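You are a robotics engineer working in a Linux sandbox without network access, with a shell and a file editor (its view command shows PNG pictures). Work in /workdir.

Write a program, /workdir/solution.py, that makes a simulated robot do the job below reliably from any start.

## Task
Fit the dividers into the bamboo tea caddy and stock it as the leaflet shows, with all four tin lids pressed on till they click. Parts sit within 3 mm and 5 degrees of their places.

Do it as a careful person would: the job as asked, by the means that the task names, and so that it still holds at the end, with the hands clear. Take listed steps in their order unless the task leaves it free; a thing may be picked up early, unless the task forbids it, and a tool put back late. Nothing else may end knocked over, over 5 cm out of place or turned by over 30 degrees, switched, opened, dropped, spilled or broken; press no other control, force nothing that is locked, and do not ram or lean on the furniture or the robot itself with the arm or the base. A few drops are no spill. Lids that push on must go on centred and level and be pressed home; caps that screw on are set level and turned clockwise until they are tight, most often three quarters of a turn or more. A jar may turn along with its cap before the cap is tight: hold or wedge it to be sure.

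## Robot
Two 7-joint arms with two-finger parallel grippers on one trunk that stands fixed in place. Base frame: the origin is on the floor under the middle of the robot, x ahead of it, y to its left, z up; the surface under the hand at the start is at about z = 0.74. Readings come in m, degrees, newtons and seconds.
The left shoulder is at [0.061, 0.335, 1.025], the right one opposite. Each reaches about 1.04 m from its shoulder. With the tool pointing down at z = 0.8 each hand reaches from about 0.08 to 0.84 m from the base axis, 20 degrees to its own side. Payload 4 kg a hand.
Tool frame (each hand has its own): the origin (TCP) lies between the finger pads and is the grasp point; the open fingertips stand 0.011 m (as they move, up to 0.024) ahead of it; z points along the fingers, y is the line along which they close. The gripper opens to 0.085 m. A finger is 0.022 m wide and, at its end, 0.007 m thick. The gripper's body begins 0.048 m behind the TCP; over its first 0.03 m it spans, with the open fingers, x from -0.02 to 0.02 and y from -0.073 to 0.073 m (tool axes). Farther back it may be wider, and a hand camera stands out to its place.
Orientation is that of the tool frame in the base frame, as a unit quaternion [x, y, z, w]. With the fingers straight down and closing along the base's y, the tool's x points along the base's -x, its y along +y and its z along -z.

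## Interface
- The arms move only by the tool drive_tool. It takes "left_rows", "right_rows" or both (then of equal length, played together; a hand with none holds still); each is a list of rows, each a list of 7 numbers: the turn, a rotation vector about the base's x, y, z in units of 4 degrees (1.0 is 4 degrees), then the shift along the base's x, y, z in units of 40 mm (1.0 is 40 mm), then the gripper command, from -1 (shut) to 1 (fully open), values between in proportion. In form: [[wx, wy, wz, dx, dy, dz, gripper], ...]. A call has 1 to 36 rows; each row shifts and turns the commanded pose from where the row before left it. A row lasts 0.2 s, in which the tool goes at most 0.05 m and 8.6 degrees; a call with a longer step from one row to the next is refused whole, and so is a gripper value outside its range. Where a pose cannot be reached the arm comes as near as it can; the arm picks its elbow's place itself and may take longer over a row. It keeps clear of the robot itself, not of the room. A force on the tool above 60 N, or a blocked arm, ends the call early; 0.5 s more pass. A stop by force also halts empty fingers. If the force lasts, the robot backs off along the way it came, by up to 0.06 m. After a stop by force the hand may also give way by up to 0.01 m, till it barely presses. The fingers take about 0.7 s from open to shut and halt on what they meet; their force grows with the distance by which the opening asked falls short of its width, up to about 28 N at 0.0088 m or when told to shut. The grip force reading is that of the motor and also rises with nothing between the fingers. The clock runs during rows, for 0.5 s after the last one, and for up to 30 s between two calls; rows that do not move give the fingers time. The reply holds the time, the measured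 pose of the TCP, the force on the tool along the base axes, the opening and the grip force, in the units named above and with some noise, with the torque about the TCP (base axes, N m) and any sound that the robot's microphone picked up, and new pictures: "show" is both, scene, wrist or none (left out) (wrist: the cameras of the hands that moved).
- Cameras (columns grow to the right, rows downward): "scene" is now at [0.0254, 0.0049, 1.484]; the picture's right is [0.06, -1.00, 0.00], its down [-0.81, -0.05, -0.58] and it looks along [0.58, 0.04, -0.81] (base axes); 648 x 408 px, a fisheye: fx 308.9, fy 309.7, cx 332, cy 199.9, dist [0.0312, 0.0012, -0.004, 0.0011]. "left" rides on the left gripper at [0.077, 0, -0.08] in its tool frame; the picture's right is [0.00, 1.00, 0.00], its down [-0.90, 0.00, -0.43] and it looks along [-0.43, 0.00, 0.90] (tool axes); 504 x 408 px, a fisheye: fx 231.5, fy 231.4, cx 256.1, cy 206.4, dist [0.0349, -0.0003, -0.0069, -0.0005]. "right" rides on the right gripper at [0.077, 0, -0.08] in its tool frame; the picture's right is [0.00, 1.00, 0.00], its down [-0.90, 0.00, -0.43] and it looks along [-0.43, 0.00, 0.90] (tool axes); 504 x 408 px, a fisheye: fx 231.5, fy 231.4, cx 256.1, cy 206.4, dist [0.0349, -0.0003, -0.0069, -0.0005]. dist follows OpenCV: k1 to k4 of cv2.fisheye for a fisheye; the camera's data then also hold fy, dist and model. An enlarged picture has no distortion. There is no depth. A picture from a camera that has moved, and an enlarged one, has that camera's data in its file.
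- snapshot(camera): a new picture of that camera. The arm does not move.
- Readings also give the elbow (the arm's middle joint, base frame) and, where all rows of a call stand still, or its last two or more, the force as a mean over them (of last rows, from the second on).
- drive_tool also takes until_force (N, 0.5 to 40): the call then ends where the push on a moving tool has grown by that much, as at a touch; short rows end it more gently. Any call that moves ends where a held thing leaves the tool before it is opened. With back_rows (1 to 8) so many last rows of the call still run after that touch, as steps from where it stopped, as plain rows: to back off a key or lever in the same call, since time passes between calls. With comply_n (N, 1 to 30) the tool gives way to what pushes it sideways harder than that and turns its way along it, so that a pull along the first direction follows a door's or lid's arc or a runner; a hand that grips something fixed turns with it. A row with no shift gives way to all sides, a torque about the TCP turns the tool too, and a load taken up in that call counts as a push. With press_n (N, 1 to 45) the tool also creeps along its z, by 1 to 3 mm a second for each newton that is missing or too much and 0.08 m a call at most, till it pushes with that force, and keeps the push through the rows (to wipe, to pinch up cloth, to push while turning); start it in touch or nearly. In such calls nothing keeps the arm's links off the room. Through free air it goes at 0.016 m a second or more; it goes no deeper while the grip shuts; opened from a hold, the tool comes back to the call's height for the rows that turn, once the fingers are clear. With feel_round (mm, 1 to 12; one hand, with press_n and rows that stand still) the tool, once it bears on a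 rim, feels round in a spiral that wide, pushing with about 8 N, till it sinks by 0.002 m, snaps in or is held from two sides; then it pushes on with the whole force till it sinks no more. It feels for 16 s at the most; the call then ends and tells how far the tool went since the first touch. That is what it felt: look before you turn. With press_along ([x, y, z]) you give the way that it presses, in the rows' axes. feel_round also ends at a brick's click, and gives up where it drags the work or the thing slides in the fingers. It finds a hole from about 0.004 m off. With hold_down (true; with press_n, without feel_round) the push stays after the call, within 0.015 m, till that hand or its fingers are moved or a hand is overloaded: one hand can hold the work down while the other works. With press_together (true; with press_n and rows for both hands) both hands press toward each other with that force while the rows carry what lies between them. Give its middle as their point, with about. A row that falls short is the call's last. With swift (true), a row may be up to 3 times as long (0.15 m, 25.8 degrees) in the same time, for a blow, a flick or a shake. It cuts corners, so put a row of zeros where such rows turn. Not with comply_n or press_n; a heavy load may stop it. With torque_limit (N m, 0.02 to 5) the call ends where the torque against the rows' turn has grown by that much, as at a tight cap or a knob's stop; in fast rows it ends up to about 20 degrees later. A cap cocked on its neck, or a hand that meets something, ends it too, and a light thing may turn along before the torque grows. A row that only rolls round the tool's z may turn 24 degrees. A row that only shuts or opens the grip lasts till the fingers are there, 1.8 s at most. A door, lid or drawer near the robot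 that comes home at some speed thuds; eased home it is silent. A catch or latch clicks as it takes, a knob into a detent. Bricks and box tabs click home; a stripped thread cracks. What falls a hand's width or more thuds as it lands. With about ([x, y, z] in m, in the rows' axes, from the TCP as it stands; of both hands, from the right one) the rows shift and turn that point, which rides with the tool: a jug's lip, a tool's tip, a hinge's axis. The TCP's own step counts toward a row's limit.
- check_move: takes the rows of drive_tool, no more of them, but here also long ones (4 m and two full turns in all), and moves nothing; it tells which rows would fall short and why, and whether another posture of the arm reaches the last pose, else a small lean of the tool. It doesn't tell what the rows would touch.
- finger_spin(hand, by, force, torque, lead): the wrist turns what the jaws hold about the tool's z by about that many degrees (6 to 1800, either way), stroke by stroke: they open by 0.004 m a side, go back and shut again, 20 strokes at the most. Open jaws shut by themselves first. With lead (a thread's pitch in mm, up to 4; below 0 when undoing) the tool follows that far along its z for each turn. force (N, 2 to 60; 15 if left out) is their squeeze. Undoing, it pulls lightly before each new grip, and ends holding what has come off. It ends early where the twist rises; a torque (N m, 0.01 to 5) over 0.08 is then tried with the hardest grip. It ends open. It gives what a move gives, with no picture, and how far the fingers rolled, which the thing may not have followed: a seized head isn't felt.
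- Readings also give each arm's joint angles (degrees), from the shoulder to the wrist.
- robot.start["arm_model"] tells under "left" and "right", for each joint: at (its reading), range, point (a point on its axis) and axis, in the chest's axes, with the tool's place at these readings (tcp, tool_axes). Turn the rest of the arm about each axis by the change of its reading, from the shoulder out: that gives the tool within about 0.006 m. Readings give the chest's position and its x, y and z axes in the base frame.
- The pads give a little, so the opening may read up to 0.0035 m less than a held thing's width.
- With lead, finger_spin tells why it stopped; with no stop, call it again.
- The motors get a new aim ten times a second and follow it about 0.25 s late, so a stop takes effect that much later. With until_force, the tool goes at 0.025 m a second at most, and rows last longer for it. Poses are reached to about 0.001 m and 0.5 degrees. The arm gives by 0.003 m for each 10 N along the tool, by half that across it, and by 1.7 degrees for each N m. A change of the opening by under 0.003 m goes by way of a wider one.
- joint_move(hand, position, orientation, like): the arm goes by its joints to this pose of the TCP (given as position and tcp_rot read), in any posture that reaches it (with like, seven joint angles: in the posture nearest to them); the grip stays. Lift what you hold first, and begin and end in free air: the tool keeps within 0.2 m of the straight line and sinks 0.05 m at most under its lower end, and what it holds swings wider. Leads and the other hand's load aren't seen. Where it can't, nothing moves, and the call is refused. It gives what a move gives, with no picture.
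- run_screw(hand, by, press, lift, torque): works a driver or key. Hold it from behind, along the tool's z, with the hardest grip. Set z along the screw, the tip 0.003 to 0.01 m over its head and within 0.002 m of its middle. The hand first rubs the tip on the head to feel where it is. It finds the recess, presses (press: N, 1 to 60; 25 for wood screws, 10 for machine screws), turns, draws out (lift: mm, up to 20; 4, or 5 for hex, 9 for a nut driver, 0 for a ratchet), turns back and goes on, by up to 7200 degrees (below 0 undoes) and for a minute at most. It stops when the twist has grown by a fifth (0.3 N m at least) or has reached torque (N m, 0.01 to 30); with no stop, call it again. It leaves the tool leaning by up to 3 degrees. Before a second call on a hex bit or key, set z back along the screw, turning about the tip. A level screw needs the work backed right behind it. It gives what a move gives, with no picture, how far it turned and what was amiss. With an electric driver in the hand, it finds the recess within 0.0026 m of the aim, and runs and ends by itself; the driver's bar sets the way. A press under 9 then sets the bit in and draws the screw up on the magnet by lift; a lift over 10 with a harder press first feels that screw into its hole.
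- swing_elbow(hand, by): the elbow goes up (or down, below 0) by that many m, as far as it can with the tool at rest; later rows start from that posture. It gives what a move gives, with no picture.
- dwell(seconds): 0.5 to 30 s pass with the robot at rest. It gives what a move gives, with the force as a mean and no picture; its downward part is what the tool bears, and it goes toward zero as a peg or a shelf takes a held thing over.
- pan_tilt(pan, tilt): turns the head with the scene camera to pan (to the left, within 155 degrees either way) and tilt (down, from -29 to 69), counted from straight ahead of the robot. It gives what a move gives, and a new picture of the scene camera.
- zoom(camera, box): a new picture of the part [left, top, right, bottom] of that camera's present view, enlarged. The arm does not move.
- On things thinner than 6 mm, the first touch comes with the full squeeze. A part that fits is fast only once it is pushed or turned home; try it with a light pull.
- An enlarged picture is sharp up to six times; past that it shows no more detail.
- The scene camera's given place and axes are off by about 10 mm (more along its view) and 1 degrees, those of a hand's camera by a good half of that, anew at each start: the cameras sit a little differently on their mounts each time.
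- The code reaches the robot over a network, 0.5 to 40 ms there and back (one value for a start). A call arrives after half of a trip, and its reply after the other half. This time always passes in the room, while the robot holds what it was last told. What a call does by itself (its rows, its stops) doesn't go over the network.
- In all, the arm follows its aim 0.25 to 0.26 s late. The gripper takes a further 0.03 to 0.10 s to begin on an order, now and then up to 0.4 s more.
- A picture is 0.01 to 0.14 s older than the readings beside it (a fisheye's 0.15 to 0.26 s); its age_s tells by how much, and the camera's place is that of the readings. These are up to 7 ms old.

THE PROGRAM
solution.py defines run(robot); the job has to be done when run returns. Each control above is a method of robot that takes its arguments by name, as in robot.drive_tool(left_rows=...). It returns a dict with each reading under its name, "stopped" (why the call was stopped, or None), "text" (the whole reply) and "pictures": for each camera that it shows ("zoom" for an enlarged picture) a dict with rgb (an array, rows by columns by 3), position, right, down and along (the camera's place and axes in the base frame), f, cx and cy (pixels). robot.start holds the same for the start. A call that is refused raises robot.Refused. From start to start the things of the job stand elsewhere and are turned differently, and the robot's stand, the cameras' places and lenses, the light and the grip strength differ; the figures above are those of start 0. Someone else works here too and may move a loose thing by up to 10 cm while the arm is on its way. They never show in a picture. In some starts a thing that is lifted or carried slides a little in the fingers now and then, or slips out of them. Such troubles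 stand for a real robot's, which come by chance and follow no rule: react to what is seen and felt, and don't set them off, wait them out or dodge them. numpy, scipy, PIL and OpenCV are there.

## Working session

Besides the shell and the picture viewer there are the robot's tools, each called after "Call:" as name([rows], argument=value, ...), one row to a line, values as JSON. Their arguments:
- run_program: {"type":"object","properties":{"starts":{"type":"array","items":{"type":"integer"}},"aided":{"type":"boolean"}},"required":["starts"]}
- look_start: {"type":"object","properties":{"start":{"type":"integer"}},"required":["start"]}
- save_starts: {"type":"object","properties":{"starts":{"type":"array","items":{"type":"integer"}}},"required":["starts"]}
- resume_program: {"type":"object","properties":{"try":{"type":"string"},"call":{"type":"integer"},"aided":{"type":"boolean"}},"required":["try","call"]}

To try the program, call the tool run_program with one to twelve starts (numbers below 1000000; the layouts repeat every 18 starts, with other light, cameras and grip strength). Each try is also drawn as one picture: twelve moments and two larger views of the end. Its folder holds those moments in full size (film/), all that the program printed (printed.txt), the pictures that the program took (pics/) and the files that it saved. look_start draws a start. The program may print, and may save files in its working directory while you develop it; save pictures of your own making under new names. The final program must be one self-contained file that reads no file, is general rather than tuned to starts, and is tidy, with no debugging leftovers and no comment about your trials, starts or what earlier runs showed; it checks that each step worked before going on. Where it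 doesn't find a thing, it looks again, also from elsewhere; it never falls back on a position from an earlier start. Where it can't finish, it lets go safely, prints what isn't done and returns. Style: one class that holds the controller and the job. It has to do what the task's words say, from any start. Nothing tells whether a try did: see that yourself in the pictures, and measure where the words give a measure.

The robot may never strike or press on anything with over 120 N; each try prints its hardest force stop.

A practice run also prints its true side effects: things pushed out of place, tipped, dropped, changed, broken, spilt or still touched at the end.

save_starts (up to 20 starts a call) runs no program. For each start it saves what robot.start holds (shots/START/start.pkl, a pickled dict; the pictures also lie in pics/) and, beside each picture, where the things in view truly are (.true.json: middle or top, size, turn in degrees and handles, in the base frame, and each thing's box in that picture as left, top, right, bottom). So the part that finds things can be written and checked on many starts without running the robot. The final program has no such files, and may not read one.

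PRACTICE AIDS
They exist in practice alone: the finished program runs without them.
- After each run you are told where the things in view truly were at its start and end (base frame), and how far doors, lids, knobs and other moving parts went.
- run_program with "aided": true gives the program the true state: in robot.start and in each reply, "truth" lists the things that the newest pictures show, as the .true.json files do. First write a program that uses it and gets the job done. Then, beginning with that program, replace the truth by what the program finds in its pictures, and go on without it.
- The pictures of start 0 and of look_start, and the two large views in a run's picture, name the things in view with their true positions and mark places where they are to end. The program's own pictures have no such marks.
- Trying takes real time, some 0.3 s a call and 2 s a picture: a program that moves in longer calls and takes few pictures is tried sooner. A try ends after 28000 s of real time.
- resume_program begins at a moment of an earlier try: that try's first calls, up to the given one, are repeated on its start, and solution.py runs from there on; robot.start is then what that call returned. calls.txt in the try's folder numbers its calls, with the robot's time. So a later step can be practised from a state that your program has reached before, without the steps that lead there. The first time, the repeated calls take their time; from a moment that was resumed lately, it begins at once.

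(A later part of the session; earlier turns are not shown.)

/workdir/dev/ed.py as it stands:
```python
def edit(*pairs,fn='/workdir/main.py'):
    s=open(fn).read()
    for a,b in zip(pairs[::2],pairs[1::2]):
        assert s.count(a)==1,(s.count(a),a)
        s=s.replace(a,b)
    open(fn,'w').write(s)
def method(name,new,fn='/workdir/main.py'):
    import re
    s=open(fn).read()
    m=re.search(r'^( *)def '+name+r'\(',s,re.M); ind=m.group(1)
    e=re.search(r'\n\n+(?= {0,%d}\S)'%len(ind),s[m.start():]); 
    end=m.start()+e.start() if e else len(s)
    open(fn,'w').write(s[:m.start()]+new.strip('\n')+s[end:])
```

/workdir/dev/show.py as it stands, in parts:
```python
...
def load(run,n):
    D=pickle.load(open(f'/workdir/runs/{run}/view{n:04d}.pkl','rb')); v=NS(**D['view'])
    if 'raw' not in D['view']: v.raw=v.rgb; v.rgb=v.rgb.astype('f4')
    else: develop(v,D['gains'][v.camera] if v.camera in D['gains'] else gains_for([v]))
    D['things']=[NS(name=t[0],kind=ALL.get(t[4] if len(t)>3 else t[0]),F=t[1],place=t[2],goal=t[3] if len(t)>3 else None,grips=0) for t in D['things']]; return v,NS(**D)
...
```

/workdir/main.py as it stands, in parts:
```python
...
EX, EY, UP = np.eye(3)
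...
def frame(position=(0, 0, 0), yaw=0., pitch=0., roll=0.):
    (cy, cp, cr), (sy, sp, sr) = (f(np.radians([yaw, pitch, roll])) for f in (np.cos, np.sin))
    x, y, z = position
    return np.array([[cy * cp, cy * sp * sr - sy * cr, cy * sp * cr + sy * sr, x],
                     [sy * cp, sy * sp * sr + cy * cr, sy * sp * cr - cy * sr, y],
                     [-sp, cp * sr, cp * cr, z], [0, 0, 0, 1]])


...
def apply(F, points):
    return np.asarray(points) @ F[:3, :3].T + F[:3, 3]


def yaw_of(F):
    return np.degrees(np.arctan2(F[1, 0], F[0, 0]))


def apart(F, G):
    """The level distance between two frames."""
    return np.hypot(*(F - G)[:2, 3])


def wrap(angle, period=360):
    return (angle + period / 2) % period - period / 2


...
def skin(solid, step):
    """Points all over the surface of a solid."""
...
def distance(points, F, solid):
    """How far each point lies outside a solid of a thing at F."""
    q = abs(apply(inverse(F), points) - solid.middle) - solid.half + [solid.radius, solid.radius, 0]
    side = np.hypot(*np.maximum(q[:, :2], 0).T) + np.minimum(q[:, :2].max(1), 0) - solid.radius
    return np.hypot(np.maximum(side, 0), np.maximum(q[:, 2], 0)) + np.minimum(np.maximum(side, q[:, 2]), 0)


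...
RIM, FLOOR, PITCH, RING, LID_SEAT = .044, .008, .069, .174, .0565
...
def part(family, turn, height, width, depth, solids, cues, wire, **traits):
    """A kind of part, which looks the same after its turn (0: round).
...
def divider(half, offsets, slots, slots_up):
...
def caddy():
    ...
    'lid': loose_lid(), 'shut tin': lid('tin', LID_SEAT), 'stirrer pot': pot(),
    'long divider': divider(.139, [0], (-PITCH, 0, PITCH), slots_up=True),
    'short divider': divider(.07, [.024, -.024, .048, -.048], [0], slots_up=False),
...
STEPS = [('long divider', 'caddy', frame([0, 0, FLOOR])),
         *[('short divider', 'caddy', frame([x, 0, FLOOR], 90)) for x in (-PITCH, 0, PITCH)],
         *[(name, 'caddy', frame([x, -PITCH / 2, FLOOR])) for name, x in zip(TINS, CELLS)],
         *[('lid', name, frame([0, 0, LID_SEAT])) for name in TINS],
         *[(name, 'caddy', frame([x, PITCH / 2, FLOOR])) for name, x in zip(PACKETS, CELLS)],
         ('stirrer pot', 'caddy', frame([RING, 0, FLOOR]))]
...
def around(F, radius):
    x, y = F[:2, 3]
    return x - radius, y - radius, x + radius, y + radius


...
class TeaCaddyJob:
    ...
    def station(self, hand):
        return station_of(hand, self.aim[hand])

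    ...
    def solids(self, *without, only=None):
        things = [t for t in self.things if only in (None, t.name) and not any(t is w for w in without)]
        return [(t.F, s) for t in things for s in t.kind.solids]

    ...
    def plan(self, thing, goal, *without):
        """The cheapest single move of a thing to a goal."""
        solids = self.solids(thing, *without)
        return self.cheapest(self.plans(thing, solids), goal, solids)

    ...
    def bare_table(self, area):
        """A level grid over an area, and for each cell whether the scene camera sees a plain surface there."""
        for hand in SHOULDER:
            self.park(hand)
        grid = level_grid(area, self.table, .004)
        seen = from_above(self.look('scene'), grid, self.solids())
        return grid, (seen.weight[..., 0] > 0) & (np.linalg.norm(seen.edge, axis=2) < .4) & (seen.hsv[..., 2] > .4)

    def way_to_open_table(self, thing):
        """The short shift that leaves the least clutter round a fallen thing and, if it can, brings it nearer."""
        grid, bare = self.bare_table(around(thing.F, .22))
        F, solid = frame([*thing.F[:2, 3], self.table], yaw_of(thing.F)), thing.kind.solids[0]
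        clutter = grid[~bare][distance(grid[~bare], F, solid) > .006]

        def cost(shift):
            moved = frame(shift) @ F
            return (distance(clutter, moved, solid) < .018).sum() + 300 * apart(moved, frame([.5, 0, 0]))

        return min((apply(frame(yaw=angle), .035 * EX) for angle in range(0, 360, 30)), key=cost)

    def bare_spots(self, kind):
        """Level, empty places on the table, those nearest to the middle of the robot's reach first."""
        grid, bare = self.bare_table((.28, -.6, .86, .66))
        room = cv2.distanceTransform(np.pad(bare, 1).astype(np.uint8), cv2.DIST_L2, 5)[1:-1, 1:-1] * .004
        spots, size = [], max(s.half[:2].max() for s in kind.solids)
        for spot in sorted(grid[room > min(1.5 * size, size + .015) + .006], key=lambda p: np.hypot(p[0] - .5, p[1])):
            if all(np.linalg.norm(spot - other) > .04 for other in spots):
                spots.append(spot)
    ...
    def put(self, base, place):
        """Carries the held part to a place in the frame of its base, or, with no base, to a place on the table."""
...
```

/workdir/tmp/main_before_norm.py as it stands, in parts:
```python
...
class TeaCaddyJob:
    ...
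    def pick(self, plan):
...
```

```bash
cd /workdir; for s in 402 403 404 405; do echo "#### $s"; grep -E "^==|FOUND|!!|  pick |  via|SLIDE|END|Trace" runs/052_start$s/dev.txt | cut -c1-190; done
```

```text
#### 402
== long divider #55 t=110.3 real 282 cpu 73
  pick long divider left cost 0.2 room 0.02 from [ 0.524  0.538  0.79  -0.013  0.     0.   ] (0.2) to [  0.515   0.084   0.794 -57.486   0.      0.   ] (0.0) 
== dropped long divider #65 t=158.3 real 319 cpu 74
  !! Trying again: DEV drop of long divider.
  FOUND True long divider/0 [538.8 550.6 754.8 | -5.1 -1.6 -22.5] TRUE-err [-0.2  0.6  0.1] yaw -0.1 tilt 106 [70, 72, 74, 76, 78] cpu 58
  via left cost 3.5 lean 10 to [  0.516   0.082   0.795 122.514  10.      0.   ]
  pick long divider/0 left cost 2.2 room 0.008 from [  0.494   0.563   0.774  -5.097   1.581 -22.508] (0.9) to [  0.516   0.082   0.795 122.514  10.      0.   ] (0.1) 
  !! Trying again: the fingers missed the long divider.
  SLIDE [538.9 549.9 755.5 | -5.1 -1.6 -22.5] [-0.03   0.017  0.   ]
  !! Trying again: the long divider could not be gripped.
  FOUND True long divider/0 [523.0 598.6 737.8 | -0.1 0.4 0.3] TRUE-err [-0.9 -0.5 -1.7] yaw -0.1 tilt 90 [99, 101, 103, 105, 107] cpu 58
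  via left cost 3.4 lean 0 to [  0.515   0.084   0.794 122.514   0.      0.   ]
  pick long divider/0 left cost 2.2 room 0.008 from [ 0.582  0.598  0.76  -0.125 -0.386  0.326] (0.0) to [  0.515   0.084   0.794 122.514   0.      0.   ] (0.1) 
  !! Trying again: something has been moved.
  via left cost 3.4 lean 0 to [  0.515   0.084   0.794 122.514   0.      0.   ]
  pick long divider/0 left cost 2.2 room 0.008 from [ 0.582  0.598  0.76  -0.125 -0.386  0.326] (0.0) to [  0.515   0.084   0.794 122.514   0.      0.   ] (0.1) 
  !! Trying again: the fingers missed the long divider.
  via left cost 5.4 lean 10 to [  0.516   0.082   0.795 122.514  10.      0.   ]
  pick long divider/0 left cost 3.3 room 0.008 from [ 0.569  0.598  0.763 -0.232 -0.387  0.326] (2.0) to [  0.516   0.082   0.795 122.514  10.      0.   ] (0.1) 
== short divider #159 t=412.9 real 705 cpu 197
  pick short divider left cost 1.5 room 0.02 from [ 0.548  0.424  0.79  -0.105  0.     0.   ] (1.1) to [ 0.572  0.039  0.794 32.484  0.     0.   ] (0.1) 
== dropped short divider #170 t=438.8 real 731 cpu 198
  !! Trying again: DEV drop of short divider.
  FOUND True short divider [527.9 417.9 742.5 | 0.5 -0.0 0.2] TRUE-err [-1.1 -0.2 -1.5] yaw 0.5 tilt 0 [175, 177, 179, 181, 183] cpu 33
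  pick short divider left cost 2.5 room 0.02 from [ 0.5    0.462  0.79  -0.491  0.     0.   ] (2.1) to [ 0.532  0.013  0.794 32.484  0.     0.   ] (0.1) 
== short divider #211 t=543.7 real 876 cpu 233
  pick short divider left cost 0.4 room 0.02 from [0.548 0.493 0.789 0.459 0.    0.   ] (0.0) to [ 0.536  0.097  0.793 32.646  0.     0.   ] (0.1) 
== short divider #237 t=596.9 real 940 cpu 235
  pick short divider left cost 1.1 room 0.02 from [0.552 0.418 0.789 0.486 0.023 0.197] (0.7) to [ 0.499  0.155  0.793 32.671  0.     0.   ] (0.1) 
== dropped short divider #248 t=620.7 real 966 cpu 235
  !! Trying again: DEV drop of short divider.
  FOUND True short divider/0 [523.0 430.8 755.1 | 20.3 -0.0 -0.9] TRUE-err [-1.  -0.2 -0.4] yaw 21.3 tilt 90 [253, 255, 257, 259, 261] cpu 33
  SLIDE [523.0 430.8 755.1 | 20.3 -0.0 -0.9] [-0.03   0.017  0.   ]
  !! Trying again: the short divider could not be gripped.
  FOUND True short divider/0 [492.8 447.6 754.9 | 20.8 0.2 -1.6] TRUE-err [-1.2 -0.3 -0.6] yaw -43.2 tilt 90 [273, 275, 277, 279, 281] cpu 35
  via left cost 3.2 lean 0 to [ 0.459  0.129  0.793 32.671  0.     0.   ]
  pick short divider/0 left cost 1.9 room 0.008 from [ 0.451  0.432  0.778 20.789 -0.157 -1.624] (0.6) to [ 0.459  0.129  0.793 32.671  0.     0.   ] (0.1) 
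== black tin #324 t=832.5 real 1255 cpu 308
  !! Stopped: dev limit. Not done: black tin, blue tin, orange tin, pink tin, lid, lid, lid, lid, red packet, green packet, yellow packet, purple packet, stirrer pot, the last check
END t=848.8 real 1264 cpu 308
#### 403
== long divider #54 t=109.4 real 284 cpu 77
  pick long divider left cost 0.2 room 0.02 from [0.575 0.488 0.79  0.019 0.    0.   ] (0.2) to [  0.594   0.081   0.794 -91.313   0.      0.   ] (0.0) 
== short divider #87 t=194.9 real 384 cpu 79
  pick short divider left cost 0.6 room 0.02 from [ 0.599  0.45   0.79  -0.067  0.     0.   ] (0.2) to [ 0.619  0.149  0.793 -1.372  0.     0.   ] (0.0) 
== dropped short divider #98 t=218.1 real 415 cpu 79
  !! Trying again: DEV drop of short divider.
  FOUND True short divider/0 [580.2 457.3 755.1 | 18.5 -0.2 -0.7] TRUE-err [ 0.1  0.3 -1.4] yaw 1.5 tilt 90 [103, 105, 107, 109, 111] cpu 34
  pick short divider left cost 0.6 room 0.02 from [ 0.551  0.375  0.79  -0.039  0.     0.   ] (0.2) to [ 0.571  0.15   0.793 -1.372  0.     0.   ] (0.1) 
== short divider #137 t=319.5 real 569 cpu 116
  pick short divider left cost 1.0 room 0.02 from [ 0.599  0.412  0.79  -0.007  0.     0.   ] (0.6) to [ 0.618  0.079  0.793 -1.464  0.     0.   ] (0.0) 
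== dropped short divider #148 t=342.9 real 591 cpu 117
  !! Trying again: DEV drop of short divider.
  FOUND True short divider/0 [568.4 422.8 758.6 | -13.7 3.1 5.1] TRUE-err [ 0.5 -0.4 -1. ] yaw -30.7 tilt 84 [153, 155, 157, 159, 161] cpu 35
  via left cost 4.2 lean 0 to [ 0.57   0.081  0.793 -1.464  0.     0.   ]
  pick short divider/0 left cost 3.1 room 0.008 from [  0.523   0.432   0.785 -14.645   6.83    5.158] (1.6) to [ 0.57   0.081  0.793 -1.464  0.     0.   ] (0.1) 
== short divider #203 t=484.4 real 791 cpu 156
  via left cost 5.7 lean 0 to [ 0.616  0.011  0.794 -1.477  0.     0.   ]
  pick short divider/0 left cost 4.1 room 0.008 from [ 0.62   0.471  0.779 18.605 10.179 -0.729] (2.6) to [ 0.616  0.011  0.794 -1.477  0.     0.   ] (0.0) 
== dropped short divider #228 t=543.0 real 861 cpu 157
  !! Trying again: DEV drop of short divider.
  FOUND False short divider [553.0 35.5 1010.5 | 9.7 -12.5 59.7] TRUE-err [-41.2 -64.6 251.4] yaw 11.7 tilt 0 [232, 234, 236, 238, 240] cpu 35
  FOUND True short divider/0 [545.5 14.3 790.8 | -91.0 -0.1 2.7] TRUE-err [-49.7 -66.6  23.3] yaw 1.0 tilt 0 [246, 249, 251, 253, 258, 261, 263, 265] cpu 68
  FOUND False short divider/0 [545.5 14.3 790.8 | -91.0 -0.1 2.7] TRUE-err [-49.7 -66.6  23.3] yaw 1.0 tilt 0 [270, 272, 274, 276, 278] cpu 36
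  FOUND True short divider/0 [670.0 4.3 755.0 | 88.5 -0.0 18.6] TRUE-err [ 75.8 -76.8 -12.6] yaw 0.5 tilt 0 [280, 282, 284, 290, 293, 295, 297, 301] cpu 75
  FOUND False short divider/0 [670.0 4.3 755.0 | 88.5 -0.0 18.6] TRUE-err [ 75.8 -76.8 -12.6] yaw 0.5 tilt 0 [306, 308, 310, 312, 314] cpu 36
  !! Stopped: the short divider is nowhere to be seen. Not done: short divider, black tin, blue tin, orange tin, pink tin, lid, lid, lid, lid, red packet, green packet, yellow packet, purple
END t=899.7 real 1428 cpu 407
#### 404
== long divider #54 t=110.0 real 279 cpu 74
  pick long divider left cost 0.2 room 0.02 from [ 0.571  0.55   0.79  -1.247  0.     0.   ] (0.2) to [  0.62    0.137   0.794 -85.808   0.      0.   ] (0.0) 
== dropped long divider #64 t=158.3 real 315 cpu 75
  !! Trying again: DEV drop of long divider.
  FOUND True long divider/0 [567.8 520.4 763.2 | 177.3 0.2 66.0] TRUE-err [ 0.9 -0.3 -0.8] yaw 0.3 tilt 24 [69, 71, 73, 75, 77] cpu 50
  SLIDE [567.8 520.4 763.2 | 177.3 0.2 66.0] [-0.03   0.017  0.   ]
  !! Trying again: the long divider could not be gripped.
  FOUND True long divider/0 [561.0 522.0 763.5 | 179.2 0.2 66.9] TRUE-err [ 0.1  0.3 -0.5] yaw 0.2 tilt 24 [89, 91, 93, 95, 97] cpu 52
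  SLIDE [561.0 522.0 763.5 | 179.2 0.2 66.9] [0.035 0.    0.   ]
  !! Trying again: the long divider could not be gripped.
  FOUND True long divider/0 [572.7 519.3 763.3 | 179.4 0.2 68.4] TRUE-err [ 0.7 -0.3 -0.8] yaw 0.4 tilt 22 [109, 111, 113, 115, 117] cpu 54
  SLIDE [572.7 519.3 763.3 | 179.4 0.2 68.4] [-0.03   0.017  0.   ]
  !! Trying again: the long divider could not be gripped.
  FOUND True long divider/0 [568.1 519.5 763.5 | 179.6 0.2 68.4] TRUE-err [ 0.1 -0.1 -0.6] yaw -0.4 tilt 22 [131, 133, 135, 137, 139] cpu 50
  pick long divider left cost 7.4 room 0.02 from [ 0.568  0.513  0.787 -0.432  0.194 21.583] (7.0) to [ 0.62   0.137  0.794 94.192  0.     0.   ] (0.4) 
  !! Trying again: the fingers missed the long divider.
  pick long divider left cost 9.5 room 0.02 from [ 0.567  0.513  0.786 -0.574  0.555 21.583] (9.1) to [ 0.62   0.137  0.794 94.192  0.     0.   ] (0.4) 
  !! Trying again: the fingers missed the long divider.
  SLIDE [561.3 522.9 765.2 | 179.5 0.5 68.4] [-0.03   0.017  0.   ]
  !! Trying again: the long divider could not be gripped.
  FOUND True long divider/0 [561.4 526.9 763.6 | -179.6 0.2 68.0] TRUE-err [ 0.4  0.3 -0.4] yaw 0.4 tilt 22 [169, 171, 173, 175, 177] cpu 56
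  pick long divider left cost 10.8 room 0.02 from [ 0.561  0.52   0.787  0.359  0.193 21.958] (10.4) to [ 0.62   0.137  0.794 94.192  0.     0.   ] (0.4) 
  !! Trying again: the fingers missed the long divider.
  pick long divider left cost 13.2 room 0.02 from [ 0.559  0.52   0.786  0.329  0.268 21.958] (12.8) to [ 0.62   0.137  0.794 94.192  0.     0.   ] (0.4) 
  !! Trying again: the fingers missed the long divider.
  SLIDE [557.9 528.9 762.5 | -179.9 0.8 68.0] [0.03  0.017 0.   ]
  !! Trying again: the long divider could not be gripped.
  FOUND True long divider/0 [563.2 530.9 763.9 | -179.9 0.2 67.6] TRUE-err [ 0.2 -0.7 -0.1] yaw 0.1 tilt 22 [207, 209, 211, 213, 215] cpu 60
  pick long divider left cost 15.3 room 0.02 from [ 0.563  0.524  0.787  0.063  0.225 22.423] (14.9) to [ 0.62   0.137  0.794 94.192  0.     0.   ] (0.4) 
  !! Trying again: the fingers missed the long divider.
  pick long divider left cost 18.0 room 0.02 from [ 0.561  0.524  0.786 -0.13   0.692 22.425] (17.6) to [ 0.62   0.137  0.794 94.192  0.     0.   ] (0.4) 
  !! Trying again: something has been moved.
  pick long divider left cost 15.5 room 0.02 from [ 0.561  0.524  0.786 -0.13   0.692 22.425] (15.1) to [ 0.62   0.137  0.794 94.192  0.     0.   ] (0.4) 
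  FOUND True long divider [563.2 528.0 742.1 | 179.9 0.3 1.5] TRUE-err [ 0.1 -7.4 -1.9] yaw -0.1 tilt 19 [232, 234, 236, 238, 240] cpu 57
  !! Trying again: the long divider was not in its place.
  pick long divider left cost 0.4 room 0.02 from [ 0.563  0.529  0.788 -0.079  0.308 -1.506] (0.0) to [ 0.62   0.137  0.794 94.192  0.     0.   ] (0.4) 
  !! Trying again: the fingers missed the long divider.
  !! Trying again: the long divider could not be gripped.
  FOUND True long divider [563.3 539.6 743.2 | 180.0 0.5 -8.4] TRUE-err [ 0.1  0.4 -1.1] yaw -0.0 tilt 9 [255, 257, 259, 261, 263] cpu 56
  pick long divider left cost 2.5 room 0.02 from [ 0.557  0.532  0.791 -3.089 20.23   9.005] (1.4) to [  0.62    0.143   0.796 -85.808  20.      0.   ] (0.1) 
  !! Trying again: the fingers missed the long divider.
  !! Stopped: 16 tries failed. Not done: long divider, short divider, short divider, short divider, black tin, blue tin, orange tin, pink tin, lid, lid, lid, lid, red packet, green packet, y
END t=889.6 real 1490 cpu 544
#### 405
== long divider #54 t=113.7 real 287 cpu 75
  pick long divider left cost 0.2 room 0.02 from [0.474 0.439 0.79  0.002 0.    0.   ] (0.2) to [  0.497   0.043   0.794 -13.342   0.      0.   ] (0.0) 
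== short divider #79 t=190.1 real 373 cpu 77
  pick short divider left cost 0.6 room 0.02 from [ 0.45   0.4    0.79  -0.013  0.     0.   ] (0.2) to [   0.571    0.049    0.794 -103.43     0.       0.   ] (0.1) 
== dropped short divider #90 t=213.7 real 407 cpu 78
  !! Trying again: DEV drop of short divider.
  FOUND True short divider/0 [468.9 400.0 755.3 | -173.7 0.1 -1.9] TRUE-err [-1.1 -0.1 -0.2] yaw 6.3 tilt 90 [95, 97, 99, 101, 103] cpu 35
  pick short divider left cost 0.8 room 0.02 from [ 0.498  0.325  0.79  -0.209  0.     0.   ] (0.2) to [   0.56     0.002    0.794 -103.43     0.       0.   ] (0.2) 
== short divider #129 t=315.9 real 562 cpu 114
  pick short divider left cost 1.2 room 0.02 from [0.45  0.362 0.79  0.    0.    0.   ] (0.7) to [   0.504    0.065    0.795 -103.475    0.       0.   ] (0.1) 
== dropped short divider #140 t=341.6 real 587 cpu 114
  !! Trying again: DEV drop of short divider.
  FOUND True short divider [472.9 345.1 755.0 | 163.6 -0.4 -0.1] TRUE-err [-1.   0.1 -1. ] yaw -0.4 tilt 0 [145, 150, 152, 154, 156] cpu 37
  pick short divider left cost 0.5 room 0.02 from [  0.496   0.338   0.801 -16.402  -0.447   0.082] (0.0) to [   0.493    0.018    0.795 -103.475    0.       0.   ] (0.2) 
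  !! Trying again: something has been moved.
  pick short divider left cost 0.5 room 0.02 from [  0.496   0.338   0.801 -16.402  -0.447   0.082] (0.0) to [   0.493    0.018    0.795 -103.475    0.       0.   ] (0.2) 
== short divider #185 t=463.2 real 751 cpu 155
  via left cost 7.5 lean 0 to [ 0.426  0.034  0.794 76.48   0.     0.   ]
  pick short divider/0 left cost 6.1 room 0.008 from [ 0.41   0.395  0.767 -0.002  0.     0.   ] (3.9) to [ 0.426  0.034  0.794 76.48   0.     0.   ] (0.1) 
  !! Trying again: the fingers missed the short divider.
  SLIDE [464.7 393.0 749.1 | 0.1 0.0 0.0] [-0.03  -0.018  0.   ]
  !! Trying again: the short divider could not be gripped.
  FOUND True short divider/0 [470.3 390.6 754.7 | -179.9 0.4 -40.5] TRUE-err [-0.7 -1.  -2.4] yaw 0.1 tilt 125 [206, 208, 210, 212, 214] cpu 32
  SLIDE [470.3 390.6 754.7 | -179.9 0.4 -40.5] [-0.03  -0.018  0.   ]
  !! Trying again: the short divider could not be gripped.
  FOUND True short divider/0 [462.0 388.9 755.0 | -179.4 0.3 -40.6] TRUE-err [-1.  -1.7 -2.1] yaw -0.4 tilt 125 [226, 231, 233, 235, 237] cpu 35
  SLIDE [462.0 388.9 755.0 | -179.4 0.3 -40.6] [-0.03  -0.018  0.   ]
  !! Trying again: the short divider could not be gripped.
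  FOUND True short divider/0 [454.1 387.3 755.1 | -178.8 0.2 -40.6] TRUE-err [-0.9 -1.4 -2.1] yaw 0.2 tilt 125 [249, 251, 253, 255, 257] cpu 35
  SLIDE [454.1 387.3 755.1 | -178.8 0.2 -40.6] [-0.03  -0.018  0.   ]
  !! Trying again: the short divider could not be gripped.
  FOUND True short divider/0 [446.6 385.8 755.2 | -178.2 0.3 -40.7] TRUE-err [-0.3 -0.9 -1.9] yaw -0.2 tilt 125 [271, 273, 278, 280, 282] cpu 35
  via right cost 10.8 lean 0 to [   0.426    0.034    0.794 -103.52     0.       0.   ]
  pick short divider/0 right cost 10.1 room 0.004 from [  0.506   0.373   0.773 181.833  -0.262 -40.689] (6.9) to [   0.426    0.034    0.794 -103.52     0.       0.   ] (0.2) 
  !! Trying again: the fingers met something beside the short divider.
  via left cost 5.5 lean 0 to [ 0.437  0.08   0.794 76.48   0.     0.   ]
  pick short divider/0 left cost 4.9 room 0.004 from [ 0.402  0.372  0.773  1.634  0.091 40.69 ] (2.7) to [ 0.437  0.08   0.794 76.48   0.     0.   ] (0.0) 
  !! Trying again: the fingers met something beside the short divider.
  SLIDE [447.2 387.2 755.4 | -178.4 0.0 -40.7] [-0.03  -0.018  0.   ]
  !! Trying again: the short divider could not be gripped.
  FOUND True short divider/0 [439.7 387.4 754.9 | -177.9 0.3 -40.6] TRUE-err [-1.3 -1.2 -2.2] yaw 0.1 tilt 125 [314, 316, 321, 323, 325] cpu 36
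  SLIDE [439.7 387.4 754.9 | -177.9 0.3 -40.6] [-0.03  -0.018  0.   ]
  !! Trying again: the short divider could not be gripped.
  FOUND True short divider/0 [433.5 385.9 754.7 | -177.4 0.2 -40.5] TRUE-err [-0.4 -1.7 -2.4] yaw -0.4 tilt 125 [339, 341, 346, 348, 350] cpu 36
  SLIDE [433.5 385.9 754.7 | -177.4 0.2 -40.5] [-0.03  -0.018  0.   ]
  !! Trying again: the short divider could not be gripped.
  FOUND True short divider/0 [426.4 384.7 755.0 | -176.9 0.2 -40.6] TRUE-err [-0.5 -1.9 -2.1] yaw 0.1 tilt 125 [364, 366, 371, 373, 375] cpu 35
  SLIDE [426.4 384.7 755.0 | -176.9 0.2 -40.6] [-0.03  -0.018  0.   ]
  !! Trying again: the short divider could not be gripped.
  FOUND True short divider/0 [419.7 383.3 755.2 | -176.4 0.3 -40.6] TRUE-err [-1.3 -1.3 -1.9] yaw -0.4 tilt 125 [389, 391, 396, 398, 400] cpu 39
  via left cost 6.4 lean 0 to [ 0.426  0.034  0.794 76.48   0.     0.   ]
  pick short divider/0 left cost 5.2 room 0.004 from [ 0.463  0.37   0.774 -2.986  7.887 41.089] (2.7) to [ 0.426  0.034  0.794 76.48   0.     0.   ] (0.1) 
  !! Trying again: something has been moved.
  via left cost 6.4 lean 0 to [ 0.426  0.034  0.794 76.48   0.     0.   ]
  pick short divider/0 left cost 5.2 room 0.004 from [ 0.463  0.37   0.774 -2.986  7.887 41.089] (2.7) to [ 0.426  0.034  0.794 76.48   0.     0.   ] (0.1) 
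  !! Trying again: the fingers met something beside the short divider.
  SLIDE [419.0 384.9 755.3 | -176.8 0.0 -40.6] [-0.03  -0.018  0.   ]
  !! Trying again: the short divider could not be gripped.
  FOUND True short divider/0 [413.9 383.1 755.8 | -175.9 0.3 -35.1] TRUE-err [-1.  -0.4 -1.2] yaw 0.1 tilt 125 [425, 427, 432, 434, 436] cpu 36
  via left cost 4.4 lean 0 to [ 0.437  0.08   0.794 76.48   0.     0.   ]
  pick short divider/0 left cost 3.9 room 0.008 from [ 0.37   0.367  0.774  4.076  0.307 35.067] (2.6) to [ 0.437  0.08   0.794 76.48   0.     0.   ] (0.0) 
  !! Trying again: the fingers met something beside the short divider.
  via right cost 4.7 lean 0 to [   0.426    0.034    0.794 -103.52     0.       0.   ]
  pick short divider/0 right cost 4.0 room 0.008 from [  0.46    0.372   0.775 183.844  -0.144 -35.068] (2.7) to [   0.426    0.034    0.794 -103.52     0.       0.   ] (0.2) 
  !! Trying again: the fingers met something beside the short divider.
  !! Stopped: 16 tries failed. Not done: short divider, black tin, blue tin, orange tin, pink tin, lid, lid, lid, lid, red packet, green packet, yellow packet, purple packet, stirrer pot, th
END t=1357.0 real 1878 cpu 506
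```

```bash
cd /workdir; sed -n '/dropped long/,/== short/p' runs/052_start402/dev.txt | grep -vE "^      fit (lid|red|green|yellow|purple|.* tin|stirrer|short|caddy)" | cut -c1-250 | head -60; grep -E "^   lid" runs/052_start402/dev.txt; ls runs/052_start40[45]/state*; cd dev; python show.py 052_start402 74,103,$(ls ../runs/052_start402/view* | sed 's/.*view0*//;s/.pkl//' | awk '$1>107&&$1<135' | head -7 | paste -sd,) 1
```

```text
== dropped long divider #65 t=158.3 real 319 cpu 74
  !! Trying again: DEV drop of long divider.
  LOST at [534.3 526.9 810.7 | -7.6 -6.2 -4.5]
    look #66 scene 
  LOST truth [('long divider', [0.539, 0.551, 0.757], -5.0, 106)]
    look #70 left land [0.3 0.0 0.3 | -0.4 0.0 0.2] j [-51  41 -41  78  22  71  88]
    look #72 left land [-0.1 -0.3 -1.0 | -0.3 -0.3 -0.0] j [-78  24 -42 106  -9  43  68]
    look #74 left land [-0.0 0.3 0.4 | -0.2 -0.2 -0.0] j [-26  19  -4 111   2  35  -2]
    look #76 left land [0.6 -0.1 1.0 | -0.4 0.0 0.3] j [-17  30   8  79  -4  71 -42]
    look #78 left land [-0.7 0.1 -0.0 | -0.2 0.0 0.3] j [   6   41   27   75   -3   72 -106]
  FOUND True long divider/0 [538.8 550.6 754.8 | -5.1 -1.6 -22.5] TRUE-err [-0.2  0.6  0.1] yaw -0.1 tilt 106 [70, 72, 74, 76, 78] cpu 58
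      fit long divider/0 q=0.73 n=351 d=[-0.1 0.1 -0.2 | -0.0 0.0 0.0]
  via left cost 3.5 lean 10 to [  0.516   0.082   0.795 122.514  10.      0.   ]
  pick long divider/0 left cost 2.2 room 0.008 from [  0.494   0.563   0.774  -5.097   1.581 -22.508] (0.9) to [  0.516   0.082   0.795 122.514  10.      0.   ] (0.1) 
    look #81 left land [0.2 0.5 1.0 | 0.0 -0.0 0.1] j [-44  42 -10  75 -12  77  46]
      fit long divider/0 q=0.67 n=331 d=[0.1 -0.7 0.4 | -0.1 0.0 0.0]
      fit long divider/0 q=0.67 n=331 d=[0.1 -0.7 0.4 | -0.1 0.0 0.0]
      fit long divider/0 q=0.67 n=331 d=[0.1 -0.8 0.4 | -0.1 0.0 0.0]
    look #83 left land [-0.9 0.4 -0.3 | 0.0 -0.0 0.1] j [-44  52  -9  80 -11  62  50]
      fit long divider/0 q=0.57 n=241 d=[0.1 -0.1 -0.0 | 0.1 0.0 -0.0]
     #85 t=222.8 drive_tool {} ([0.4943, 0.5629, 0.7755], [0.3, 0.8, 0.4], 0.0344) stopped in row 3 (left hand): the held thing left the tool 
    closed {'left': ([0.3, 0.8, 0.4], 0.0344, [-44, 53, -9, 81, -11, 61, 50])}
  !! Trying again: the fingers missed the long divider.
    look #89 scene 
  SLIDE [538.9 549.9 755.5 | -5.1 -1.6 -22.5] [-0.03   0.017  0.   ]
     #92 t=240.5 drive_tool {'until_force': 3} ([0.5397, 0.5612, 0.7831], [0.4, 0.0, 0.6], 0.0) stopped in row 9 (left hand): touch 
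     #93 t=243.0 drive_tool {'press_n': 4, 'press_along': [0, 0, -1]} ([0.5177, 0.5738, 0.7784], [-0.6, -0.4, -1.2], 0.0) stopped in row 10 (left hand): the force on the tool passed its limit at 60 N (the readings are from after the stop) {'stops so 
     #94 t=244.3 drive_tool {} ([0.5179, 0.5743, 0.7894], [0.3, 0.4, -0.6], 0.0)  {'heard': 'thud, thud', 'stops so far': '1, the hardest at 60 N'}
  !! Trying again: the long divider could not be gripped.
  LOST at [538.9 549.9 755.5 | -5.1 -1.6 -22.5]
    look #95 scene 
  LOST truth [('long divider', [0.524, 0.599, 0.742], 0.0, 90)]
     #96 t=245.8 drive_tool {} ([0.518, 0.5743, 0.7895], [-0.1, -0.3, 0.8], 0.0122)  {'stops so far': '1, the hardest at 60 N'}
     #97 t=248.9 drive_tool {} ([0.5183, 0.5746, 0.9099], [0.4, -0.1, -0.1], 0.0122)  {'stops so far': '1, the hardest at 60 N'}
     #98 t=255.9 drive_tool {} ([0.5315, 0.5808, 0.9427], [0.3, -0.7, 0.0], 0.0854)  {'stops so far': '1, the hardest at 60 N'}
    look #99 left land [-0.7 0.6 1.0 | 0.1 -0.1 -0.1] j [-46  39 -27  74  12  71  95]
     #100 t=259.2 drive_tool {} ([0.4531, 0.5825, 0.9621], [-1.2, 0.4, 0.6], 0.0854)  {'stops so far': '1, the hardest at 60 N'}
    look #101 left land [-0.6 0.7 0.9 | -0.2 -0.1 -0.1] j [-67  22 -26 104 -18  46  76]
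     #102 t=262.2 drive_tool {} ([0.4882, 0.5272, 0.9242], [-0.1, 1.2, -0.2], 0.0854)  {'stops so far': '1, the hardest at 60 N'}
    look #103 left land [1.0 0.5 -0.5 | -0.1 -0.0 -0.0] j [-17  20  10 109  -7  36   7]
     #104 t=265.1 drive_tool {} ([0.5355, 0.5416, 0.9737], [0.1, -0.2, -0.8], 0.0854)  {'stops so far': '1, the hardest at 60 N'}
    look #105 left land [0.5 0.3 0.4 | -0.3 -0.4 -0.2] j [-11  32  22  78 -12  72 -36]
     #106 t=268.5 drive_tool {} ([0.5715, 0.5039, 0.9246], [0.0, 0.0, 0.7], 0.0854)  {'stops so far': '1, the hardest at 60 N'}
    look #107 left land [1.0 -0.6 -0.0 | -0.3 -0.0 -0.0] j [  9  45  40  72 -13  74 -98]
  FOUND True long divider/0 [523.0 598.6 737.8 | -0.1 0.4 0.3] TRUE-err [-0.9 -0.5 -1.7] yaw -0.1 tilt 90 [99, 101, 103, 105, 107] cpu 58
      fit long divider/0 q=0.75 n=299 d=[-0.2 -0.0 0.3 | 0.0 0.0 -0.0]
     #108 t=302.4 drive_tool {} ([0.3004, 0.6214, 1.0792], [0.2, 0.0, -0.9], 0.0854)  {'stops so far': '1, the hardest at 60 N'}
     #109 t=304.7 joint_move {'hand': 'left', 'position': [np.float64(0.3), np.float64(0.62), np.float64(1.08)], 'orientation': [np.float64(0.9063077870366499), np.float64(0.42261826174069944), np.float64(0.0), np.float64(0.0)], 'like': [-50, 15, 0, 
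     #110 t=305.6 drive_tool {} ([0.3004, 0.6196, 1.0792], [0.0, 0.6, 0.2], 0.0854)  {'stops so far': '1, the hardest at 60 N'}
  via left cost 3.4 lean 0 to [  0.515   0.084   0.794 122.514   0.      0.   ]
  pick long divider/0 left cost 2.2 room 0.008 from [ 0.582  0.598  0.76  -0.125 -0.386  0.326] (0.0) to [  0.515   0.084   0.794 122.514   0.      0.   ] (0.1) 
     #111 t=310.0 drive_tool {} ([0.5819, 0.5979, 0.9093], [0.0, 0.1, 0.9], 0.0525)  {'stops so far': '1, the hardest at 60 N'}
    look #112 left land [-0.3 -0.4 0.0 | 0.1 0.0 -0.4] j [-35  45 -16  65  12  71  20]
      fit long divider/0 q=0.71 n=294 d=[0.6 0.0 0.1 | -0.1 0.0 0.0]
      search short divider 0.88 [588.9 585.7 741.3 | 6.1 0.0 0.0] [0.85, 0.76, 0.75, 0.75]
  !! Trying again: something has been moved.
     #113 t=314.8 drive_tool {} ([0.3012, 0.6215, 1.08], [0.3, -0.1, 0.1], 0.0525)  {'stops so far': '1, the hardest at 60 N'}
  via left cost 3.4 lean 0 to [  0.515   0.084   0.794 122.514   0.      0.   ]
  pick long divider/0 left cost 2.2 room 0.008 from [ 0.582  0.598  0.76  -0.125 -0.386  0.326] (0.0) to [  0.515   0.084   0.794 122.514   0.      0.   ] (0.1) 
     #114 t=319.2 drive_tool {} ([0.5822, 0.5982, 0.9091], [-0.8, -0.1, 0.5], 0.0525)  {'stops so far': '1, the hardest at 60 N'}
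   lid [421.0 363.8 743.6 | 0.0 0.0 0.0] TRUE-err [ 13.  500.8   0.1] yaw 0.0 tilt 0
   lid [407.2 -136.7 745.3 | 0.0 0.0 0.0] TRUE-err [-0.8  0.3  1.8] yaw 0.0 tilt 0
   lid [407.3 -219.3 744.9 | 0.0 0.0 0.0] TRUE-err [-0.7  0.7  1.4] yaw 0.0 tilt 0
   lid [449.3 609.3 739.7 | 0.0 0.0 0.0] TRUE-err [ 41.3 746.3  -3.8] yaw 0.0 tilt 0
runs/052_start404/state0054.pkl
runs/052_start404/state0064.pkl
runs/052_start405/state0054.pkl
runs/052_start405/state0079.pkl
runs/052_start405/state0090.pkl
runs/052_start405/state0129.pkl
runs/052_start405/state0140.pkl
runs/052_start405/state0185.pkl
```

View /workdir/tmp/a.png

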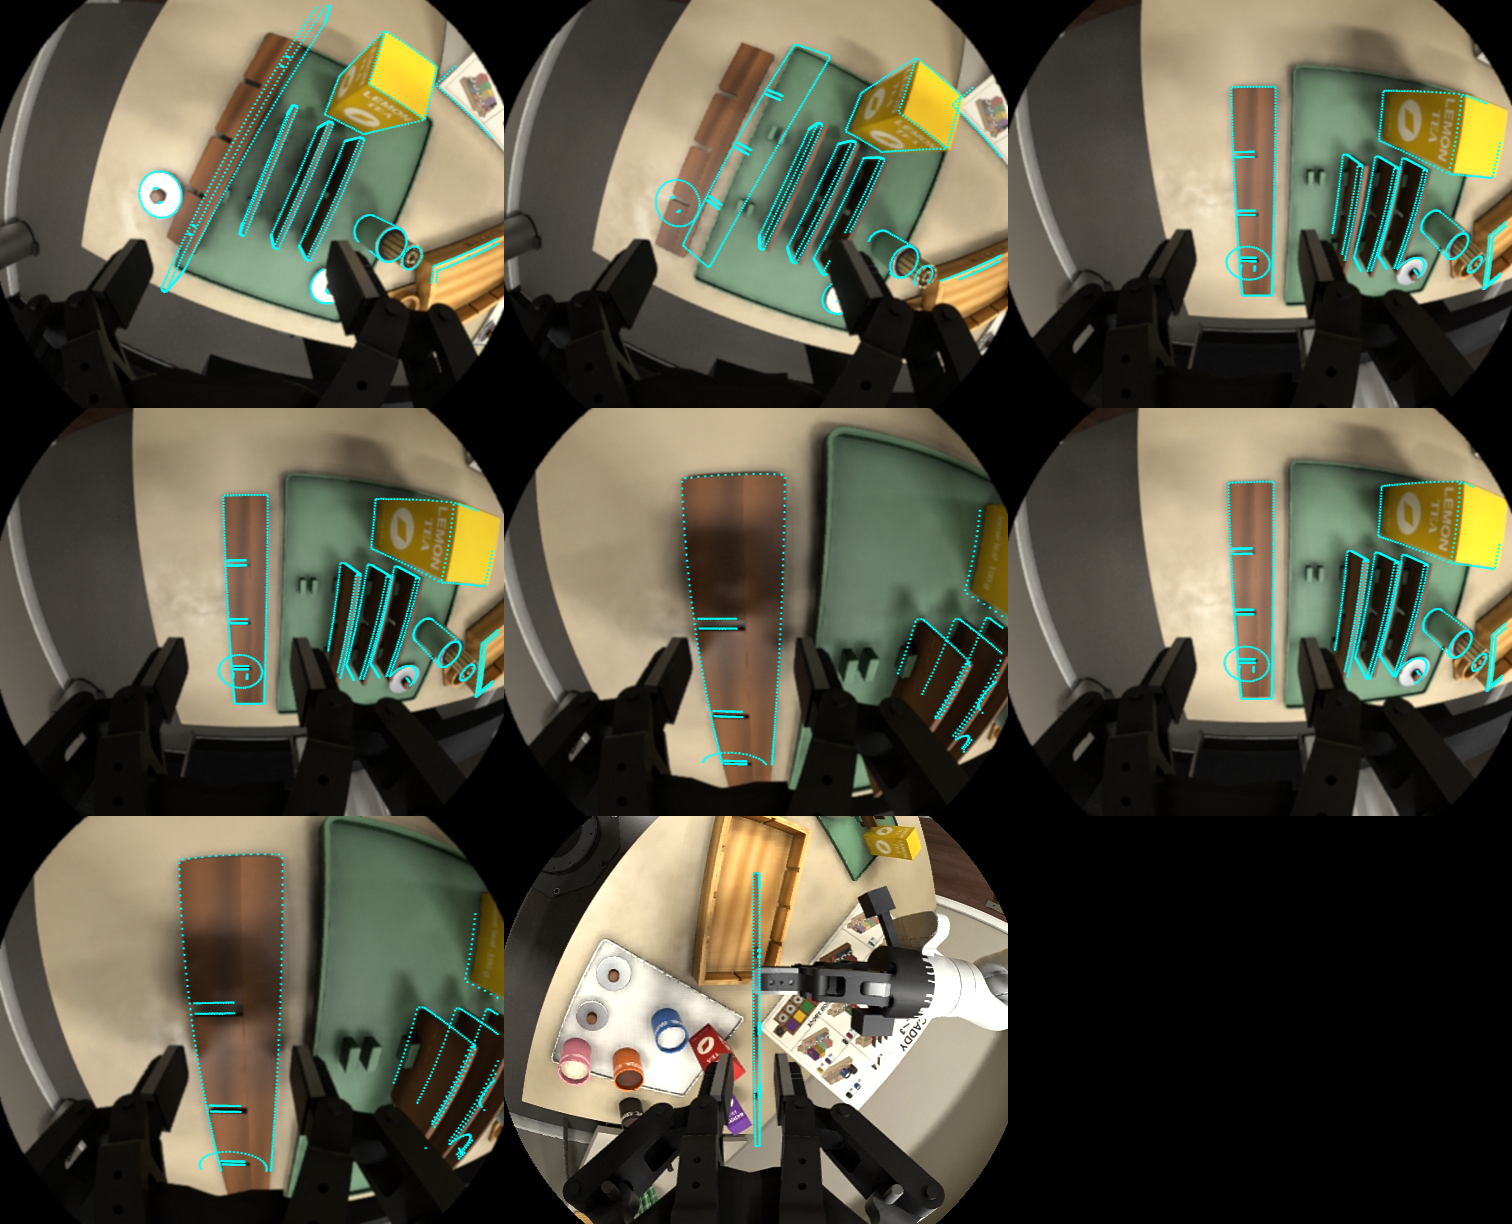

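```bash
cd /workdir/dev; python - <<'E'
from ed import *
method('way_to_open_table','''
    def way_to_open_table(self, thing):
        """The short shift that leaves the least clutter round a fallen thing and pushes no other part.

        A thing that is propped on one edge is rather drawn up over what props it; any other rather toward the robot.
        """
        grid, bare = self.bare_table(around(thing.F, .22))
        F, solid = frame([*thing.F[:2, 3], self.table], yaw_of(thing.F)), thing.kind.solids[0]
        clutter, points = grid[~bare][distance(grid[~bare], F, solid) > .006], apply(thing.F, skin(solid, .005))
        uphill = thing.F[:3, 1] * thing.F[2, 1] * (abs(thing.F[2, 1]) > .4)

        def cost(shift):
            moved = frame(shift) @ F
            pushed = sum((distance(points + t * shift, *s) < .002).sum() for s in self.solids(thing) for t in (.5, 1))
            near = (distance(clutter, moved, solid) < .018).sum()
            return near + 10 * pushed - 20000 * shift @ uphill + 300 * apart(moved, frame([.5, 0, 0]))

        return min((apply(frame(yaw=angle), .035 * EX) for angle in range(0, 360, 30)), key=cost)
''')
edit("""divider(.139, [0], (-PITCH""","""divider(.139, [0, .092, -.092, .11, -.11], (-PITCH""")
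E
awk 'length>120' ../main.py; cat > tslide.py <<'E'
import os; os.chdir('/workdir/tmp'); 
from show import *
import main as M, pickle, time
class J(M.TeaCaddyJob):
    def park(s,h): pass
    def look(s,c): return s.v
import glob
for run,name,F,after in (('052_start402','long divider',frame([.5389,.5499,.7555],-5.1,-1.6,-22.5),88),('052_start404','long divider',frame([.5678,.5204,.7632],177.3,.2,66),78),('052_start405','short divider',frame([.4703,.3906,.7547],-179.9,.4,-40.5),215),('052_start402','short divider',frame([.523,.4308,.7551],20.3,0,-.9),262)):
    for f in sorted(glob.glob(f'/workdir/runs/{run}/view*.pkl')):
        n=int(f[-8:-4])
        if n>=after:
            v,D=load(run,n)
            if v.camera=='scene': break
    j=J(NS(start={})); j.v=v; j.things=D.things; j.table=D.table; j.caddy=j.things[0]
    j.pegs=pickle.load(open(sorted(glob.glob(f'/workdir/runs/{run}/state*.pkl'))[0],'rb'))['pegs']
    t=min((t for t in j.things if t.name==name),key=lambda t:apart(t.F,F)); t.F=F; t.kind=t.kind.upright.fallen[0]
    t0=time.time(); print(run,n,j.way_to_open_table(t).round(3),round(time.time()-t0,1))
    goal=j.caddy.F@STEPS[0 if 'long' in name else 3][2]; t0=time.time()
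    p=j.plan(t,goal); print('    plan',p.cost,p.cost<np.inf and (bool(p.first),p.hand,p.grasp[:3,3].round(3),(p.first or p).pick.station.round(3).tolist(),p.put.station.round(2).tolist()),round(time.time()-t0,1))
E
python tslide.py; grep -n "^6[2-6] " ../runs/052_start404/calls.txt;  grep -n "^18[3-7] " ../runs/052_start405/calls.txt
```

```text
052_start402 89 [-0.035  0.     0.   ] 0.1
    plan 3.472087582305969 (True, 'right', array([-0.003,  0.   ,  0.048]), [0.494, 0.563, 0.775, -5.1, 1.6, -22.5], [0.52, 0.08, 0.8, 122.51, 10.0, 0.0]) 1.4
052_start404 79 [-0.03   0.017  0.   ] 0.1
    plan 6.633643487209866 (False, 'left', array([-0.092,  0.   ,  0.046]), [0.475, 0.517, 0.786, -2.7, 0.2, 24.0], [0.61, 0.23, 0.79, -85.81, 0.0, 0.0]) 0.4
052_start405 216 [-0.017  0.03   0.   ] 0.1
    plan inf False 0.1
052_start402 263 [-0.03   0.017  0.   ] 0.1
    plan 5.782675423768163 (True, 'right', array([0.024, 0.   , 0.046]), [0.563, 0.446, 0.779, 20.459, 9.999, -0.914], [0.5, 0.15, 0.79, 32.67, 0.0, 0.0]) 0.9
62:62 155.9 s drive_tool
63:63 156.8 s drive_tool
64:64 158.3 s drive_tool
65:65 158.4 s snapshot
66:66 159.9 s drive_tool
183:183 460.7 s drive_tool
184:184 463.2 s drive_tool
185:185 463.3 s snapshot
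186:186 471.2 s drive_tool
187:187 476.1 s drive_tool
```

```bash
cd /workdir; cat > solution.py <<'E'
import sys,os; sys.path.insert(0,'/workdir/dev'); import wrap
def run(robot):
    if '404' in os.getcwd(): wrap.go(robot,limit=1,state='/workdir/runs/052_start404/state0064.pkl')
    else: wrap.go(robot,limit=4,state='/workdir/runs/052_start405/state0185.pkl')
E
```

```text
(no output)
```

Call:
resume_program(try="052_start404", call=64, aided=true)

```text
start 404: the program ran to its end; ended at 272 s after 41 calls; force stops 0; side effects: none; picture: runs/053_start404/film.png
truly, at the start (base frame, m): bamboo tea caddy middle [0.622, 0.108, 0.762], turned -86.0 degrees; long divider middle [0.571, 0.55, 0.766], turned -1.0 degrees; short divider middle [0.57, 0.512, 0.766], turned -91.0 degrees; short divider middle [0.569, 0.474, 0.766], turned -91.0 degrees; short divider middle [0.568, 0.436, 0.766], turned -91.0 degrees; black coffee tin middle [0.579, -0.164, 0.775], turned -122.0 degrees; blue sugar tin middle [0.54, -0.409, 0.771], turned -55.0 degrees; orange cocoa tin middle [0.463, -0.13, 0.775], turned 0.0 degrees; pink whitener tin middle [0.538, -0.311, 0.775], turned -3.0 degrees; red tea packet middle [0.422, -0.027, 0.797], turned 171.0 degrees; green tea packet middle [0.627, -0.291, 0.801], turned 35.0 degrees; yellow tea packet middle [0.685, 0.367, 0.801], turned -91.0 degrees; purple tea packet middle [0.676, -0.16, 0.801], turned -145.0 degrees; stirrer pot middle [0.53, 0.357, 0.793], turned -37.0 degrees; tin lid middle [0.458, -0.22, 0.755], turned -90.0 degrees; tin lid middle [0.454, 0.072, 0.752], turned -75.0 degrees
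truly, at the end (base frame, m): bamboo tea caddy middle [0.623, 0.107, 0.762], turned -86.0 degrees; long divider middle [0.621, 0.135, 0.77], turned -86.0 degrees; short divider middle [0.57, 0.51, 0.766], turned -91.0 degrees; short divider middle [0.569, 0.474, 0.766], turned -91.0 degrees; short divider middle [0.568, 0.436, 0.766], turned -91.0 degrees; black coffee tin middle [0.579, -0.164, 0.775], turned -122.0 degrees; blue sugar tin middle [0.54, -0.409, 0.771], turned -55.0 degrees; orange cocoa tin middle [0.463, -0.13, 0.775], turned 0.0 degrees; pink whitener tin middle [0.538, -0.311, 0.775], turned -3.0 degrees; red tea packet middle [0.422, -0.027, 0.797], turned 171.0 degrees; green tea packet middle [0.627, -0.291, 0.801], turned 35.0 degrees; yellow tea packet middle [0.685, 0.367, 0.801], turned -91.0 degrees; purple tea packet middle [0.676, -0.16, 0.801], turned -145.0 degrees; stirrer pot middle [0.53, 0.357, 0.793], turned -37.0 degrees; tin lid middle [0.458, -0.22, 0.755], turned -90.0 degrees; tin lid middle [0.454, 0.072, 0.752], turned -75.0 degrees
Stopped: dev limit. Not done: short divider, short divider, short divider, black tin, blue tin, orange tin, pink tin, lid, lid, lid, lid, red packet, green packet, yellow packet, purple packet, stirrer pot, the last check
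```

Call:
resume_program(try="052_start405", call=185, aided=true)

```text
start 405: the program ran to its end; ended at 747 s after 99 calls; force stops 0; side effects: none; picture: runs/054_start405/film.png
truly, at the start (base frame, m): bamboo tea caddy middle [0.47, 0.049, 0.762], turned 167.0 degrees; long divider middle [0.475, 0.438, 0.766], turned 0.0 degrees; short divider middle [0.475, 0.4, 0.766], turned -90.0 degrees; short divider middle [0.475, 0.362, 0.766], turned -90.0 degrees; short divider middle [0.475, 0.324, 0.766], turned -90.0 degrees; black coffee tin middle [0.4, -0.529, 0.771], turned 40.0 degrees; blue sugar tin middle [0.487, -0.126, 0.771], turned -17.0 degrees; orange cocoa tin middle [0.447, -0.279, 0.775], turned -86.0 degrees; pink whitener tin middle [0.311, -0.152, 0.771], turned -53.0 degrees; red tea packet middle [0.423, -0.392, 0.801], turned 92.0 degrees; green tea packet middle [0.76, -0.349, 0.797], turned -62.0 degrees; yellow tea packet middle [0.593, 0.257, 0.801], turned -90.0 degrees; purple tea packet middle [0.591, -0.526, 0.797], turned 179.0 degrees; stirrer pot middle [0.793, 0.359, 0.789], turned -85.0 degrees; tin lid middle [0.346, -0.318, 0.756], turned -177.0 degrees; tin lid middle [0.358, -0.237, 0.755], turned -90.0 degrees
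truly, at the end (base frame, m): bamboo tea caddy middle [0.471, 0.049, 0.762], turned 166.0 degrees; long divider middle [0.499, 0.043, 0.77], turned -14.0 degrees; short divider middle [0.432, 0.059, 0.77], turned -14.0 degrees; short divider middle [0.5, 0.042, 0.77], turned 166.0 degrees; short divider middle [0.566, 0.026, 0.77], turned 166.0 degrees; black coffee tin middle [0.4, -0.529, 0.771], turned 40.0 degrees; blue sugar tin middle [0.487, -0.126, 0.771], turned -17.0 degrees; orange cocoa tin middle [0.447, -0.279, 0.775], turned -86.0 degrees; pink whitener tin middle [0.311, -0.152, 0.771], turned -53.0 degrees; red tea packet middle [0.423, -0.392, 0.801], turned 92.0 degrees; green tea packet middle [0.76, -0.349, 0.797], turned -62.0 degrees; yellow tea packet middle [0.591, 0.263, 0.801], turned -90.0 degrees; purple tea packet middle [0.591, -0.526, 0.797], turned 179.0 degrees; stirrer pot middle [0.793, 0.359, 0.789], turned -85.0 degrees; tin lid middle [0.346, -0.318, 0.756], turned -177.0 degrees; tin lid middle [0.358, -0.237, 0.755], turned -90.0 degrees
Trying again: the fingers missed the short divider.
Trying again: the fingers met something beside the short divider.
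Trying again: the short divider could not be gripped.
Trying again: the short divider could not be gripped.
Stopped: dev limit. Not done: black tin, blue tin, orange tin, pink tin, lid, lid, lid, lid, red packet, green packet, yellow packet, purple packet, stirrer pot, the last check
```

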